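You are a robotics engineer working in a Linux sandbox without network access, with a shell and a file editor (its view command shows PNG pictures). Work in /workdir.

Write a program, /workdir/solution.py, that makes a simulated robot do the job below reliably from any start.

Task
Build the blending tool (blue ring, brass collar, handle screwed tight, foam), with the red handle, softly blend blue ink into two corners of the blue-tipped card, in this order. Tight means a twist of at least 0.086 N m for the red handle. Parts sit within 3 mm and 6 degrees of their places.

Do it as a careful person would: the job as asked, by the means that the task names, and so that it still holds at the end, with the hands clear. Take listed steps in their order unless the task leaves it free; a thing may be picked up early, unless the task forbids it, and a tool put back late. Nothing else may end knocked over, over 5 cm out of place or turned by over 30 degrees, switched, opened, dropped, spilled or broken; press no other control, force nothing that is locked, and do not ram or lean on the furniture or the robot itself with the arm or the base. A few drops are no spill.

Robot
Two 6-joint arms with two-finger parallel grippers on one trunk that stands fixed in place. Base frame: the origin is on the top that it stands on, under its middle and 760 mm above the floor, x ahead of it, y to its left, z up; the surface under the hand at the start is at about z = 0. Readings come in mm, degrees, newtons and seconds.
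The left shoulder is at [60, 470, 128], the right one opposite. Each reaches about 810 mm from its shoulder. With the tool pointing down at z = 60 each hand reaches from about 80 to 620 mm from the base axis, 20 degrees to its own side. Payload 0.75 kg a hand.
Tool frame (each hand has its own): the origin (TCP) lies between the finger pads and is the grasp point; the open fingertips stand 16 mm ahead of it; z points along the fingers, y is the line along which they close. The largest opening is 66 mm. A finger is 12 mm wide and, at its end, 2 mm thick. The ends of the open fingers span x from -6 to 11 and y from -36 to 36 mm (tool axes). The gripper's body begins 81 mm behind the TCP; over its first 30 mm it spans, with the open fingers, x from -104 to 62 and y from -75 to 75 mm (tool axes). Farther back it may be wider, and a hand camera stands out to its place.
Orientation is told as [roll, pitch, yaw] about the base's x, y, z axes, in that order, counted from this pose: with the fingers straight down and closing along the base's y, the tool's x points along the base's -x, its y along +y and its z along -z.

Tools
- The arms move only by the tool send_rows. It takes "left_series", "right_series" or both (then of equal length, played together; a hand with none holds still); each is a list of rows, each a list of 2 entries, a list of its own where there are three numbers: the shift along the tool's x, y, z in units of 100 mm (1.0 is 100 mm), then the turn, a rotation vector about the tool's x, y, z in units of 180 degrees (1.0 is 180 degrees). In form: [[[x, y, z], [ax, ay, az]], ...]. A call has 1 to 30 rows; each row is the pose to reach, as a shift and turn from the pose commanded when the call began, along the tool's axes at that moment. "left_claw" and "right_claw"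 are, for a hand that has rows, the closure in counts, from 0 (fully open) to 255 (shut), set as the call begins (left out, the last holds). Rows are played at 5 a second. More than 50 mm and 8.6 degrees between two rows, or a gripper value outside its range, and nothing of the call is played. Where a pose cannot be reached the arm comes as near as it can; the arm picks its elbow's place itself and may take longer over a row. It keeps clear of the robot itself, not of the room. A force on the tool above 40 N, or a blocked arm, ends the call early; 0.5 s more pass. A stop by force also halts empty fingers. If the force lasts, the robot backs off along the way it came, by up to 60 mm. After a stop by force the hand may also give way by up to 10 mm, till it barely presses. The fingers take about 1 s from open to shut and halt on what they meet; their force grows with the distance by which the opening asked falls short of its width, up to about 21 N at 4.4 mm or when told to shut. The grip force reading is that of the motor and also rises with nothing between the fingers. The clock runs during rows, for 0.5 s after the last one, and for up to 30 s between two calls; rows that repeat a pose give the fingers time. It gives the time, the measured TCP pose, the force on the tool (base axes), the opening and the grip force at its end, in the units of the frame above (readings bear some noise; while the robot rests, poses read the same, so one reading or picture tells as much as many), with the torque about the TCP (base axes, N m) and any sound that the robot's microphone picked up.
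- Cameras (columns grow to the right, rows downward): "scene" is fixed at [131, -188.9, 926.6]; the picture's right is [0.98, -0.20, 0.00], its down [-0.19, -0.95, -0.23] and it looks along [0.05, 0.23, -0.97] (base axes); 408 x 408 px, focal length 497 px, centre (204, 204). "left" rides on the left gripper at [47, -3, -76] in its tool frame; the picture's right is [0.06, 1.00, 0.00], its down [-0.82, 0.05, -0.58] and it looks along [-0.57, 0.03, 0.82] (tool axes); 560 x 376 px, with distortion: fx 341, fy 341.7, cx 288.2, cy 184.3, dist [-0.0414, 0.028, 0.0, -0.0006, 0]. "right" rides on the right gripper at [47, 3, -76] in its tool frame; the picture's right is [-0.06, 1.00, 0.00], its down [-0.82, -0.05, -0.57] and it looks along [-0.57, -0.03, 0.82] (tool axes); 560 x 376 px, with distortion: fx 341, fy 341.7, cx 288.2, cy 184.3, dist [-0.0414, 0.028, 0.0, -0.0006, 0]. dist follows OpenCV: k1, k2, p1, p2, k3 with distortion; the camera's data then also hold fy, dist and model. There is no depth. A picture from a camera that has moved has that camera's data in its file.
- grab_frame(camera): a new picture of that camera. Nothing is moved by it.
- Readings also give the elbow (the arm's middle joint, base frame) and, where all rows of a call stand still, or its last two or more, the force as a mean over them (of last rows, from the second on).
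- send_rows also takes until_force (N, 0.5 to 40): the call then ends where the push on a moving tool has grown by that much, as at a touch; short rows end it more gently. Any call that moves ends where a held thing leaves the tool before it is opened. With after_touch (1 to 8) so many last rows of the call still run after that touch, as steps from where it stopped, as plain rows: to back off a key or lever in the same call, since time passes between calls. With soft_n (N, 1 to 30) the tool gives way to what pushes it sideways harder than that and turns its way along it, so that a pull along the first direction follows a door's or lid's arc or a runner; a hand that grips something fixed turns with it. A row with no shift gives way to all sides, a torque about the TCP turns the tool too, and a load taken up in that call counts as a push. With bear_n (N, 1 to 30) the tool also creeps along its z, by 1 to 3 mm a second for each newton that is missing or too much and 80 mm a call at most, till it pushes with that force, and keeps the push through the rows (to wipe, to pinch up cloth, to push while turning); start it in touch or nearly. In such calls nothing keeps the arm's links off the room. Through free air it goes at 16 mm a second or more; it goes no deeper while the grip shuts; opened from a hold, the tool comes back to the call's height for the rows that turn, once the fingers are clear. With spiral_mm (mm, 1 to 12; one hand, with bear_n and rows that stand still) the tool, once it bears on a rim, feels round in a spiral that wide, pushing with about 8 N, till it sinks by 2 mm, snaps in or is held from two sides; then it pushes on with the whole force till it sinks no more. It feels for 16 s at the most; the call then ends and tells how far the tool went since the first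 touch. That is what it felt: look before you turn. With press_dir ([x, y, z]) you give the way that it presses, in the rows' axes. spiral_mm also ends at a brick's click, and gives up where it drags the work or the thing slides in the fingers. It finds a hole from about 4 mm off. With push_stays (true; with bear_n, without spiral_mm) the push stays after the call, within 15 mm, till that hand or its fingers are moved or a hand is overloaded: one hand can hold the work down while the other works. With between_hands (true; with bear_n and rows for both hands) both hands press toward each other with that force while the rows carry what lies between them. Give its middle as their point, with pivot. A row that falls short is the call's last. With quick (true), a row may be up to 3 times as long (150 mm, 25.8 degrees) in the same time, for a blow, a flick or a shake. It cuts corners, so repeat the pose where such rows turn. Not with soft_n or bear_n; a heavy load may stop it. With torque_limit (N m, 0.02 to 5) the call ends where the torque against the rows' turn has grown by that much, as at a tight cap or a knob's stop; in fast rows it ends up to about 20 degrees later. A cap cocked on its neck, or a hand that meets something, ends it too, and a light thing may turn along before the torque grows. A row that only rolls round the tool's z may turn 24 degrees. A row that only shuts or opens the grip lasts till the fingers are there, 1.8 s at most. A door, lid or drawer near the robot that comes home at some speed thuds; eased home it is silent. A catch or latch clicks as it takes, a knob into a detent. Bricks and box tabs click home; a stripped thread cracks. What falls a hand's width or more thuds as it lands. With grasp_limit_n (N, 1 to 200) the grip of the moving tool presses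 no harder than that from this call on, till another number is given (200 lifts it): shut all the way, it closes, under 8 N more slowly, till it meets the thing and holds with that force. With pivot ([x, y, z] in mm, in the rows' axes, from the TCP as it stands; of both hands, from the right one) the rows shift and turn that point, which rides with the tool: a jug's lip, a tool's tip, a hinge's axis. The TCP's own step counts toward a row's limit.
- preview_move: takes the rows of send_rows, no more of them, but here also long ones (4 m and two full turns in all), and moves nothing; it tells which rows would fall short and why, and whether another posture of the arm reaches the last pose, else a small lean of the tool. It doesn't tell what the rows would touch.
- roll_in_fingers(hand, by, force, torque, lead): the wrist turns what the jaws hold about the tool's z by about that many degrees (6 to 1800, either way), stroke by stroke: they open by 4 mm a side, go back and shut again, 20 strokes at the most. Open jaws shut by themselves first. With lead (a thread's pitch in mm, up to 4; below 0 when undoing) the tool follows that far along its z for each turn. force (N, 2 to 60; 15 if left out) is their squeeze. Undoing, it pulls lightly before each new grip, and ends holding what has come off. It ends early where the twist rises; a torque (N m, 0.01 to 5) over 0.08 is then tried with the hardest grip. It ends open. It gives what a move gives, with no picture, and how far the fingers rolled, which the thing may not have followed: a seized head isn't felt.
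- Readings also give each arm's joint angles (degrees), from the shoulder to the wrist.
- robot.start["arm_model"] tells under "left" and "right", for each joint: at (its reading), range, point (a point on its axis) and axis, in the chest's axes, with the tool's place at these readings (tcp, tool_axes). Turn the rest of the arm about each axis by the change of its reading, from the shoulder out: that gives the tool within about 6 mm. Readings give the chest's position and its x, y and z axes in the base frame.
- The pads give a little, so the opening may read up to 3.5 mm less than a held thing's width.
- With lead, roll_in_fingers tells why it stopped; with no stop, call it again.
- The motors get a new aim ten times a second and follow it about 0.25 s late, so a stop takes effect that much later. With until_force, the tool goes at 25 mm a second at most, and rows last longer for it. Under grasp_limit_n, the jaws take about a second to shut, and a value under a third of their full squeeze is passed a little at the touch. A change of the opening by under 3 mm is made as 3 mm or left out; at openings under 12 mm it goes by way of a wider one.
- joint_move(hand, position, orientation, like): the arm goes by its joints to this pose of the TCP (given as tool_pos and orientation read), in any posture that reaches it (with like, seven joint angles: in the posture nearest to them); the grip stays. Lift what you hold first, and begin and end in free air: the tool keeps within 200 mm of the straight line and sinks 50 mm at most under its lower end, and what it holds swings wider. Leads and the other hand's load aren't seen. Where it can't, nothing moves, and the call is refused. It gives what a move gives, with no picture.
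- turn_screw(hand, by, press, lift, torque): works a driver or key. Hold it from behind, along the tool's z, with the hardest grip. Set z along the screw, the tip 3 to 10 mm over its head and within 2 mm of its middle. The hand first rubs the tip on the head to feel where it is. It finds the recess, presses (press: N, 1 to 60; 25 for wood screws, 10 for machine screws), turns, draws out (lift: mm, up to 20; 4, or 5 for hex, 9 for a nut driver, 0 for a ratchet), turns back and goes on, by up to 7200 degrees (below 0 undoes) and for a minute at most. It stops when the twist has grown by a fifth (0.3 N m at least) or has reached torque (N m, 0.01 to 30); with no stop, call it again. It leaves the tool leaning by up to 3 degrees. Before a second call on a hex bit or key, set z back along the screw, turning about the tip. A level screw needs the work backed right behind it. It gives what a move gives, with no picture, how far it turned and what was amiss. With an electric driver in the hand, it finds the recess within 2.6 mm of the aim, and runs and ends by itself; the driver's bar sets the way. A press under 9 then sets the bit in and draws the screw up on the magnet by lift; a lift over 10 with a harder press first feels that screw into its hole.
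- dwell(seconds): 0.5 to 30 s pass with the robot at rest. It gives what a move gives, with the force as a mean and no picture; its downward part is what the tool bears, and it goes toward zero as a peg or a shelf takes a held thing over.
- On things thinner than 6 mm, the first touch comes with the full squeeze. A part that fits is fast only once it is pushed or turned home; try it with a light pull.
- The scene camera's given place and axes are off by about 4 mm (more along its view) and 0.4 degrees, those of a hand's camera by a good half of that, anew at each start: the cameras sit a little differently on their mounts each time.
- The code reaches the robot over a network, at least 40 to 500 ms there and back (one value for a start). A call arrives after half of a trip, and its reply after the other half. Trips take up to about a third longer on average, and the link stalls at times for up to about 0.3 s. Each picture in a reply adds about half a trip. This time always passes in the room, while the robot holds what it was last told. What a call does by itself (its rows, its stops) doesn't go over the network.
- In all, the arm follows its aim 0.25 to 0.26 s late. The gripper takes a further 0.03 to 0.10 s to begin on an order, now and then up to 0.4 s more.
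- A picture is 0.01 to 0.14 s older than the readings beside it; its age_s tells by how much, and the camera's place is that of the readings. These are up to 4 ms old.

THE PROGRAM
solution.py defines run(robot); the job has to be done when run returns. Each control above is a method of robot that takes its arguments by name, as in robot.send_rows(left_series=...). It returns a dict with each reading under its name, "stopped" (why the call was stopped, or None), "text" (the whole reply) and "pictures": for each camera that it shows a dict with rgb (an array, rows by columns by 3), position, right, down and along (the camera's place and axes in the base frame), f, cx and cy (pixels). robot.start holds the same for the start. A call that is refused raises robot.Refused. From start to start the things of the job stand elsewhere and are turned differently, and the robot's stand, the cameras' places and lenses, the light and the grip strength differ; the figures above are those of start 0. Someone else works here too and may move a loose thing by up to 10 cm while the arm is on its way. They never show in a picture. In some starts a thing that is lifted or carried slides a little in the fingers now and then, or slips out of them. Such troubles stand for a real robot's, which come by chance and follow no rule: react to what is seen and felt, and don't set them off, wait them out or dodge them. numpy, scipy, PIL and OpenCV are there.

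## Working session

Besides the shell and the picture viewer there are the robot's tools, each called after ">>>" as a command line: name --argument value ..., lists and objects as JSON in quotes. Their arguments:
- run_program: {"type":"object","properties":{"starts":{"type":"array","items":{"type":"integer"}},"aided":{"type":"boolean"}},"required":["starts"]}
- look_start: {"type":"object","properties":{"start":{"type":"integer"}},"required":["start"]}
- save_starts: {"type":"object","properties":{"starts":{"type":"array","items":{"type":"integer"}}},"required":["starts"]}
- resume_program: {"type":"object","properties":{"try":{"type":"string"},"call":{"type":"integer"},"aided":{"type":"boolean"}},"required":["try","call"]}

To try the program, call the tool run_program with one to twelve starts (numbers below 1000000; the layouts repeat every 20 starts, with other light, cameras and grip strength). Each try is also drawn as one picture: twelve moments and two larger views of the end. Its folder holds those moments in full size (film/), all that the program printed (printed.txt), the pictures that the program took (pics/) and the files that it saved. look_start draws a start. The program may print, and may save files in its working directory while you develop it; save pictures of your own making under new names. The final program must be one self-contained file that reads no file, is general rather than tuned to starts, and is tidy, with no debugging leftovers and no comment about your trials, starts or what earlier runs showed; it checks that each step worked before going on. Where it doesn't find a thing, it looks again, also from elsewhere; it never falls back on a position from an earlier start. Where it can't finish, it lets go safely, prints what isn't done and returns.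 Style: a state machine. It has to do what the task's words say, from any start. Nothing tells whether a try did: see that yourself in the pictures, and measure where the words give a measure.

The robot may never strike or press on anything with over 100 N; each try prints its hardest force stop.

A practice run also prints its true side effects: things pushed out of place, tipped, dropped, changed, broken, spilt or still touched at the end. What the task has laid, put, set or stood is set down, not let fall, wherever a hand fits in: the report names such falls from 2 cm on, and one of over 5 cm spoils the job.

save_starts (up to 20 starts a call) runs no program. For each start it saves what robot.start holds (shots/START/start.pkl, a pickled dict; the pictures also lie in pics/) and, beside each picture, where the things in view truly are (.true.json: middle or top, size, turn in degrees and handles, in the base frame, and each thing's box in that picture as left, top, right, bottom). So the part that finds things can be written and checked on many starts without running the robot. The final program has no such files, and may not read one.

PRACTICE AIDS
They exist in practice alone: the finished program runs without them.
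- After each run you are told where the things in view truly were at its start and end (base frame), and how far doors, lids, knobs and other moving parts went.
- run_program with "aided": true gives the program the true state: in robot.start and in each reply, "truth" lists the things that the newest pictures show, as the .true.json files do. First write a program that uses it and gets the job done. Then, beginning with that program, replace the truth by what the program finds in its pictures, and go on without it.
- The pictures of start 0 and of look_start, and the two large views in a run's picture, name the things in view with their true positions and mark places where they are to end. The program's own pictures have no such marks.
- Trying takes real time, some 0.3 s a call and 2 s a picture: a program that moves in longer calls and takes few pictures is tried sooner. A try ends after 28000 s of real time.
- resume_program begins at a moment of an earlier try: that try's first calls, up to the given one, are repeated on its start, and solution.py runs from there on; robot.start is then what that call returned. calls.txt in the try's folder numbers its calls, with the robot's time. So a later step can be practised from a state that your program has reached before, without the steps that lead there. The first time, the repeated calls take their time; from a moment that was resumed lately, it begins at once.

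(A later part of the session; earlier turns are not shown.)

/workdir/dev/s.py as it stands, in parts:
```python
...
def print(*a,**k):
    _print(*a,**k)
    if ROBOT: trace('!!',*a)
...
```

>>> run_program --starts '[132,131,135,126]'

```text
start 132: the program ran to its end; ended at 1330 s after 695 calls; force stops 0; side effects: none; picture: runs/061_start132/film.png
truly, at the start (base frame, mm): wooden head middle [193.0, -101.0, 22.0], turned -11.0 degrees; blue ring middle [173.0, -162.0, 4.0], turned -86.0 degrees; brass collar middle [349.0, -220.0, 4.0], turned -150.0 degrees; fresh foam disc middle [278.0, -174.0, 12.0], turned -90.0 degrees; red handle middle [297.0, -99.0, 9.0], turned -62.0 degrees; white card with a blue corner middle [289.0, 127.0, 1.0], its own corners [[220.0, 181.0, 0.0], [219.0, 73.0, 0.0], [359.0, 72.0, 0.0], [359.0, 180.0, 0.0]], 100% lying open; heat tool switch middle [355.0, -436.0, 55.0], turned to -12.0 degrees (shut -12.0, open 12.0); craft heat tool middle [296.0, -435.0, 25.0], turned -90.0 degrees; rubber roller middle [334.0, -320.0, 16.0], turned to 1.8 degrees (shut 0.0, open 360.0); white gift tag blank middle [435.0, 480.0, 1.0], its own corners [[396.0, 511.0, 0.0], [390.0, 458.0, 0.0], [475.0, 449.0, 0.0], [480.0, 502.0, 0.0]], 100% lying open; ink roller middle [267.0, -320.0, 7.0], turned -90.0 degrees; kraft gift tag blank middle [432.0, 570.0, 1.0], its own corners [[387.0, 593.0, 0.0], [392.0, 539.0, 0.0], [477.0, 547.0, 0.0], [472.0, 600.0, 0.0]], 100% lying open; red ink pad lid middle [500.0, 355.0, 12.0], turned -79.0 degrees; blue ink pad lid middle [365.0, 326.0, 7.0], turned -94.0 degrees; red ink pad middle [500.0, 355.0, 8.0], turned -79.0 degrees; spare blending tool middle [585.0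, 450.0, 36.0], turned -90.0 degrees
truly, at the end (base frame, mm): wooden head middle [307.0, -23.0, 28.0], turned -115.0 degrees; blue ring middle [307.0, -24.0, 29.0], turned 74.0 degrees; brass collar middle [306.0, -23.0, 37.0], turned -178.0 degrees; fresh foam disc middle [306.0, -24.0, 3.0], turned -67.0 degrees; red handle middle [307.0, -23.0, 69.0], turned -97.0 degrees; white card with a blue corner middle [292.0, 129.0, 1.0], its own corners [[223.0, 184.0, 0.0], [221.0, 76.0, 0.0], [361.0, 74.0, 0.0], [362.0, 182.0, 0.0]], 100% lying open; embosser lever middle [267.0, -640.0, 115.0], turned to -0.0 degrees (shut 0.0, open 33.0); heat tool switch middle [355.0, -436.0, 55.0], turned to -12.0 degrees (shut -12.0, open 12.0); craft heat tool middle [296.0, -435.0, 25.0], turned -90.0 degrees; embosser die middle [310.0, -640.0, 23.0], slid to -0.0 (shut 0.0, open 8.0); seal embosser middle [287.0, -640.0, 43.0], turned -90.0 degrees; rubber roller middle [334.0, -320.0, 16.0], turned to 1.8 degrees (shut 0.0, open 360.0); blue ink pad middle [267.0, 332.0, 8.0], turned -88.0 degrees; blue ink pad lid middle [365.0, 326.0, 7.0], turned -94.0 degrees; ink roller middle [267.0, -320.0, 7.0], turned -90.0 degrees; craft heat tool cord middle [521.0, -497.0, 8.0]
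truly, parts that move: heat tool switch turns from -12 (shut) to 12 (open) degrees: -12 at the start, -12 to -12 on the way, -12 at the end; rubber roller turns from 0 (shut) to 360 (open) degrees: 1.8 at the start, 1.8 to 1.8 on the way, 1.8 at the end; embosser lever turns from 0 (shut) to 33 (open) degrees: -0 at the start, -0 to -0 on the way, -0 at the end; embosser die slides from 0 (shut) to 8 (open) mm: -0 at the start, -0 to -0 on the way, -0 at the end
Trouble with the brass collar: the brass collar is no longer where it was
The handle is tight: its twist rose by 0.16 N m.
A corner is blended, to a tint of 0.44.
A corner is blended, to a tint of 0.39.
The job is done.

start 131: the program ran to its end; ended at 1264 s after 687 calls; force stops 0; side effects: none; picture: runs/061_start131/film.png
truly, at the start (base frame, mm): wooden head middle [367.0, -35.0, 22.0], turned -168.0 degrees; blue ring middle [195.0, -126.0, 10.0], turned -139.0 degrees; brass collar middle [267.0, -160.0, 9.0], turned 155.0 degrees; fresh foam disc middle [282.0, -72.0, 12.0], turned -90.0 degrees; red handle middle [281.0, 11.0, 9.0], turned 125.0 degrees; white card with a blue corner middle [289.0, 227.0, 1.0], its own corners [[220.0, 281.0, 0.0], [219.0, 173.0, 0.0], [359.0, 172.0, 0.0], [359.0, 280.0, 0.0]], 100% lying open; blue foam pad middle [342.0, 149.0, 19.0], turned -84.0 degrees; blending tool for blue ink middle [303.0, 144.0, 13.0], turned -84.0 degrees; rubber roller middle [335.0, -220.0, 16.0], turned to 1.8 degrees (shut 0.0, open 360.0); ink roller middle [267.0, -220.0, 7.0], turned -90.0 degrees; heat tool switch middle [355.0, -336.0, 55.0], turned to -12.0 degrees (shut -12.0, open 12.0); black ink pad lid middle [504.0, 85.0, 12.0],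 turned -106.0 degrees; blending parts board middle [256.0, -98.0, 9.0], turned 90.0 degrees; craft heat tool middle [296.0, -335.0, 25.0], turned -90.0 degrees; black ink pad middle [504.0, 85.0, 8.0], turned -106.0 degrees; rubber stamp middle [505.0, -50.0, 12.0], turned -76.0 degrees
truly, at the end (base frame, mm): wooden head middle [282.0, 21.0, 28.0], turned 43.0 degrees; blue ring middle [282.0, 20.0, 29.0], turned 82.0 degrees; brass collar middle [282.0, 20.0, 37.0], turned -83.0 degrees; fresh foam disc middle [282.0, 20.0, 3.0], turned -76.0 degrees; red handle middle [282.0, 21.0, 69.0], turned 152.0 degrees; white card with a blue corner middle [283.0, 223.0, 1.0], its own corners [[215.0, 279.0, 0.0], [212.0, 171.0, 0.0], [352.0, 167.0, 0.0], [355.0, 275.0, 0.0]], 100% lying open; embosser lever middle [267.0, -540.0, 115.0], turned to -0.0 degrees (shut 0.0, open 33.0); embosser die middle [310.0, -540.0, 23.0], slid to -0.0 (shut 0.0, open 8.0); seal embosser middle [287.0, -540.0, 43.0], turned -90.0 degrees; heat tool switch middle [355.0, -336.0, 55.0], turned to -12.0 degrees (shut -12.0, open 12.0); craft heat tool middle [296.0, -335.0, 25.0], turned -90.0 degrees; blue ink pad middle [270.0, 358.0, 8.0], turned -56.0 degrees; sponge middle [530.0, -560.0, 16.0]; craft heat tool cord middle [521.0, -397.0, 8.0]; rubber roller middle [335.0, -220.0, 16.0], turned to 1.8 degrees (shut 0.0, open 360.0); ink roller middle [267.0, -220.0, 7.0], turned -90.0 degrees
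truly, parts that move: rubber roller turns from 0 (shut) to 360 (open) degrees: 1.8 at the start, 1.8 to 1.8 on the way, 1.8 at the end; heat tool switch turns from -12 (shut) to 12 (open) degrees: -12 at the start, -12 to -12 on the way, -12 at the end; embosser lever turns from 0 (shut) to 33 (open) degrees: -0 at the start, -0 to -0 on the way, -0 at the end; embosser die slides from 0 (shut) to 8 (open) mm: -0 at the start, -0 to -0 on the way, -0 at the end
The handle is tight: its twist rose by 0.20 N m.
A corner is blended, to a tint of 0.41.
A corner is blended, to a tint of 0.46.
The job is done.

start 135: the program ran to its end; ended at 1373 s after 750 calls; force stops 0; side effects: none; picture: runs/061_start135/film.png
truly, at the start (base frame, mm): wooden head middle [329.0, -57.0, 22.0], turned -19.0 degrees; blue ring middle [170.0, -150.0, 11.0], turned -133.0 degrees; brass collar middle [332.0, -156.0, 4.0], turned 90.0 degrees; fresh foam disc middle [226.0, -71.0, 12.0], turned -64.0 degrees; red handle middle [349.0, -200.0, 9.0], turned -86.0 degrees; white card with a blue corner middle [289.0, 177.0, 1.0], its own corners [[220.0, 231.0, 0.0], [219.0, 123.0, 0.0], [359.0, 122.0, 0.0], [359.0, 230.0, 0.0]], 100% lying open; blending tool for blue ink middle [303.0, 94.0, 13.0], turned -84.0 degrees; blue foam pad middle [342.0, 99.0, 19.0], turned -84.0 degrees; heat tool switch middle [355.0, -386.0, 55.0], turned to -12.0 degrees (shut -12.0, open 12.0); blending parts board middle [214.0, -106.0, 9.0], turned 116.0 degrees; rubber roller middle [335.0, -270.0, 16.0], turned to 1.8 degrees (shut 0.0, open 360.0); craft heat tool middle [296.0, -385.0, 25.0], turned -90.0 degrees; ink roller middle [267.0, -270.0, 7.0], turned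 -90.0 degrees; black ink pad lid middle [504.0, 35.0, 12.0], turned -106.0 degrees; black ink pad middle [504.0, 35.0, 8.0], turned -106.0 degrees; rubber stamp middle [505.0, -100.0, 12.0], turned -76.0 degrees
truly, at the end (base frame, mm): wooden head middle [281.0, 4.0, 28.0], turned -149.0 degrees; blue ring middle [281.0, 3.0, 29.0], turned 114.0 degrees; brass collar middle [281.0, 3.0, 37.0], turned -67.0 degrees; fresh foam disc middle [280.0, 3.0, 3.0], turned -54.0 degrees; red handle middle [281.0, 4.0, 69.0], turned -133.0 degrees; white card with a blue corner middle [273.0, 166.0, 1.0], its own corners [[204.0, 221.0, 0.0], [202.0, 113.0, 0.0], [342.0, 110.0, 0.0], [344.0, 218.0, 0.0]], 100% lying open; embosser lever middle [267.0, -590.0, 115.0], turned to -0.0 degrees (shut 0.0, open 33.0); heat tool switch middle [355.0, -386.0, 55.0], turned to -12.0 degrees (shut -12.0, open 12.0); craft heat tool middle [296.0, -385.0, 25.0], turned -90.0 degrees; blank white card middle [275.0, 525.0, 1.0], its own corners [[203.0, 575.0, 0.0], [208.0, 467.0, 0.0], [348.0, 475.0, 0.0], [342.0, 583.0, 0.0]], 100% lying open; embosser die middle [310.0, -590.0, 23.0], slid to -0.0 (shut 0.0, open 8.0); blue ink pad lid middle [270.0, 384.0, 7.0], turned -39.0 degrees; seal embosser middle [287.0, -590.0, 43.0], turned -90.0 degrees; rubber roller middle [335.0, -270.0, 16.0], turned to 1.8 degrees (shut 0.0, open 360.0); red ink pad lid middle [500.0, 405.0, 12.0], turned -79.0 degrees; blue ink pad middle [208.0, 306.0, 8.0], turned -34.0 degrees
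truly, parts that move: heat tool switch turns from -12 (shut) to 12 (open) degrees: -12 at the start, -12 to -12 on the way, -12 at the end; rubber roller turns from 0 (shut) to 360 (open) degrees: 1.8 at the start, 1.8 to 1.8 on the way, 1.8 at the end; embosser lever turns from 0 (shut) to 33 (open) degrees: -0 at the start, -0 to -0 on the way, -0 at the end; embosser die slides from 0 (shut) to 8 (open) mm: -0 at the start, -0 to -0 on the way, -0 at the end
The handle is tight: its twist rose by 0.15 N m.
A corner is blended, to a tint of 0.45.
A corner is blended, to a tint of 0.40.
The job is done.

start 126: the program ran to its end; ended at 1274 s after 652 calls; force stops 0; side effects: none; picture: runs/061_start126/film.png
truly, at the start (base frame, mm): wooden head middle [251.0, -59.0, 22.0], turned 91.0 degrees; blue ring middle [189.0, -64.0, 4.0], turned -79.0 degrees; brass collar middle [300.0, -62.0, 4.0], turned 48.0 degrees; fresh foam disc middle [278.0, -124.0, 12.0], turned -90.0 degrees; red handle middle [363.0, -155.0, 9.0], turned 8.0 degrees; white card with a blue corner middle [289.0, 177.0, 1.0], its own corners [[220.0, 231.0, 0.0], [219.0, 123.0, 0.0], [359.0, 122.0, 0.0], [359.0, 230.0, 0.0]], 100% lying open; blending tool for blue ink middle [303.0, 94.0, 13.0], turned -84.0 degrees; blue foam pad middle [342.0, 99.0, 19.0], turned -84.0 degrees; blending parts board middle [252.0, -150.0, 9.0], turned 90.0 degrees; heat tool switch middle [355.0, -386.0, 55.0], turned to -12.0 degrees (shut -12.0, open 12.0); rubber roller middle [335.0, -270.0, 16.0], turned to 1.8 degrees (shut 0.0, open 360.0); craft heat tool middle [296.0, -385.0, 25.0], turned -90.0 degrees; ink roller middle [267.0, -270.0, 7.0], turned -90.0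 degrees; black ink pad lid middle [504.0, 35.0, 12.0], turned -106.0 degrees; black ink pad middle [504.0, 35.0, 8.0], turned -106.0 degrees; rubber stamp middle [505.0, -100.0, 12.0], turned -76.0 degrees
truly, at the end (base frame, mm): wooden head middle [277.0, -17.0, 28.0], turned -68.0 degrees; blue ring middle [277.0, -18.0, 29.0], turned 55.0 degrees; brass collar middle [277.0, -17.0, 37.0], turned -42.0 degrees; fresh foam disc middle [277.0, -18.0, 3.0], turned -89.0 degrees; red handle middle [277.0, -17.0, 69.0], turned 163.0 degrees; white card with a blue corner middle [288.0, 180.0, 1.0], its own corners [[215.0, 229.0, 0.0], [222.0, 121.0, 0.0], [361.0, 130.0, 0.0], [354.0, 238.0, 0.0]], 100% lying open; embosser lever middle [267.0, -590.0, 115.0], turned to -0.0 degrees (shut 0.0, open 33.0); heat tool switch middle [355.0, -386.0, 55.0], turned to -12.0 degrees (shut -12.0, open 12.0); craft heat tool middle [296.0, -385.0, 25.0], turned -90.0 degrees; embosser die middle [310.0, -590.0, 23.0], slid to -0.0 (shut 0.0, open 8.0); seal embosser middle [287.0, -590.0, 43.0], turned -90.0 degrees; blue ink pad middle [304.0, 294.0, 8.0], turned -30.0 degrees; rubber roller middle [335.0, -270.0, 16.0], turned to 1.8 degrees (shut 0.0, open 360.0); ink roller middle [267.0, -270.0, 7.0], turned -90.0 degrees; craft heat tool cord middle [521.0, -447.0, 8.0]; sponge middle [530.0, -610.0, 16.0]
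truly, parts that move: heat tool switch turns from -12 (shut) to 12 (open) degrees: -12 at the start, -12 to -12 on the way, -12 at the end; rubber roller turns from 0 (shut) to 360 (open) degrees: 1.8 at the start, 1.8 to 1.8 on the way, 1.8 at the end; mister trigger turns from 0 (shut) to 22 (open) degrees: -0 at the start, -0 to -0 on the way, -0 at the end; embosser lever turns from 0 (shut) to 33 (open) degrees: -0 at the start, -0 to -0 on the way, -0 at the end; embosser die slides from 0 (shut) to 8 (open) mm: -0 at the start, -0 to -0 on the way, -0 at the end
The handle is tight: its twist rose by 0.18 N m.
A corner is blended, to a tint of 0.44.
A corner is blended, to a tint of 0.39.
The job is done.
```

```bash
cd /workdir && cmp solution.py tmp/final_v2.py && echo same && ls runs | tail -6 && for s in 132 131 135 126; do ls runs/061_start$s/pics | wc -l; ls runs/061_start$s/pics | tail -3; done
```

```text
same
060_start106
060_start112
061_start126
061_start131
061_start132
061_start135
228
750_right.png
753_right.json
753_right.png
206
741_right.png
743_right.json
743_right.png
234
806_right.png
809_right.json
809_right.png
204
706_right.png
708_right.json
708_right.png
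```

View /workdir/runs/061_start132/film.png

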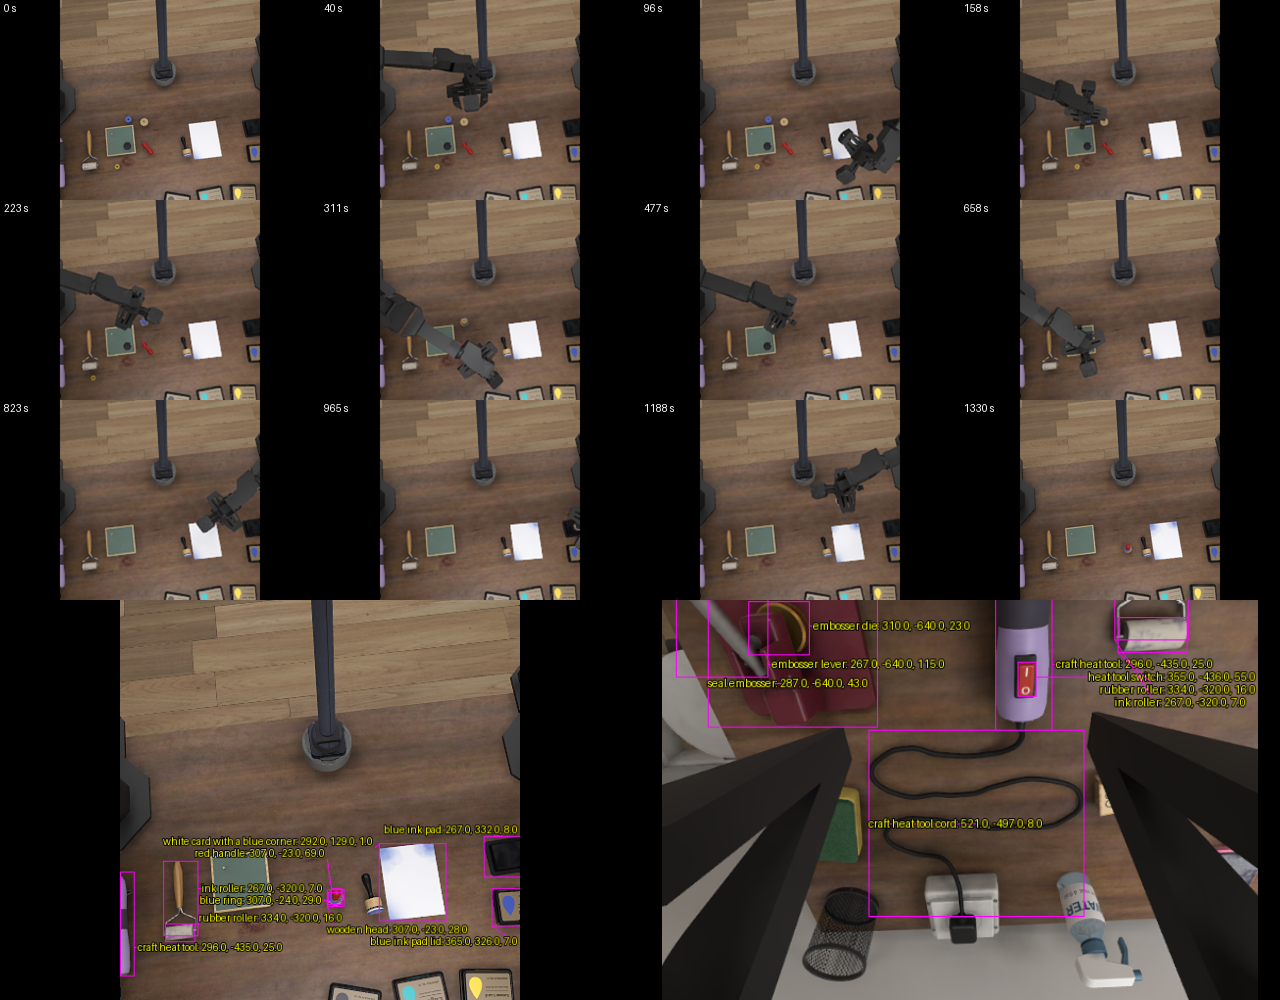

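```bash
cd /workdir && python - <<'E'
import glob,cv2,numpy as np
rows=[]
for s in (132,131,135,126):
    L=sorted(glob.glob(f'runs/061_start{s}/pics/*_left.png'),key=lambda p:int(p.split('/')[-1].split('_')[0]))
    print(s,[p.split('/')[-1] for p in L[-5:]])
    F=sorted(glob.glob(f'runs/061_start{s}/film/*'))
    print(F[-3:])
    rows.append(np.hstack([cv2.resize(cv2.imread(p),(420,282)) for p in L[-4:]]))
cv2.imwrite('tmp/v.png',np.vstack(rows))
E
```

```text
132 ['697_left.png', '699_left.png', '734_left.png', '736_left.png', '738_left.png']
['runs/061_start132/film/09_965s.png', 'runs/061_start132/film/10_1188s.png', 'runs/061_start132/film/11_1330s.png']
131 ['689_left.png', '691_left.png', '723_left.png', '725_left.png', '728_left.png']
['runs/061_start131/film/09_954s.png', 'runs/061_start131/film/10_1116s.png', 'runs/061_start131/film/11_1264s.png']
135 ['752_left.png', '754_left.png', '789_left.png', '791_left.png', '794_left.png']
['runs/061_start135/film/09_993s.png', 'runs/061_start135/film/10_1227s.png', 'runs/061_start135/film/11_1373s.png']
126 ['652_left.png', '654_left.png', '688_left.png', '690_left.png', '693_left.png']
['runs/061_start126/film/09_945s.png', 'runs/061_start126/film/10_1109s.png', 'runs/061_start126/film/11_1274s.png']
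```

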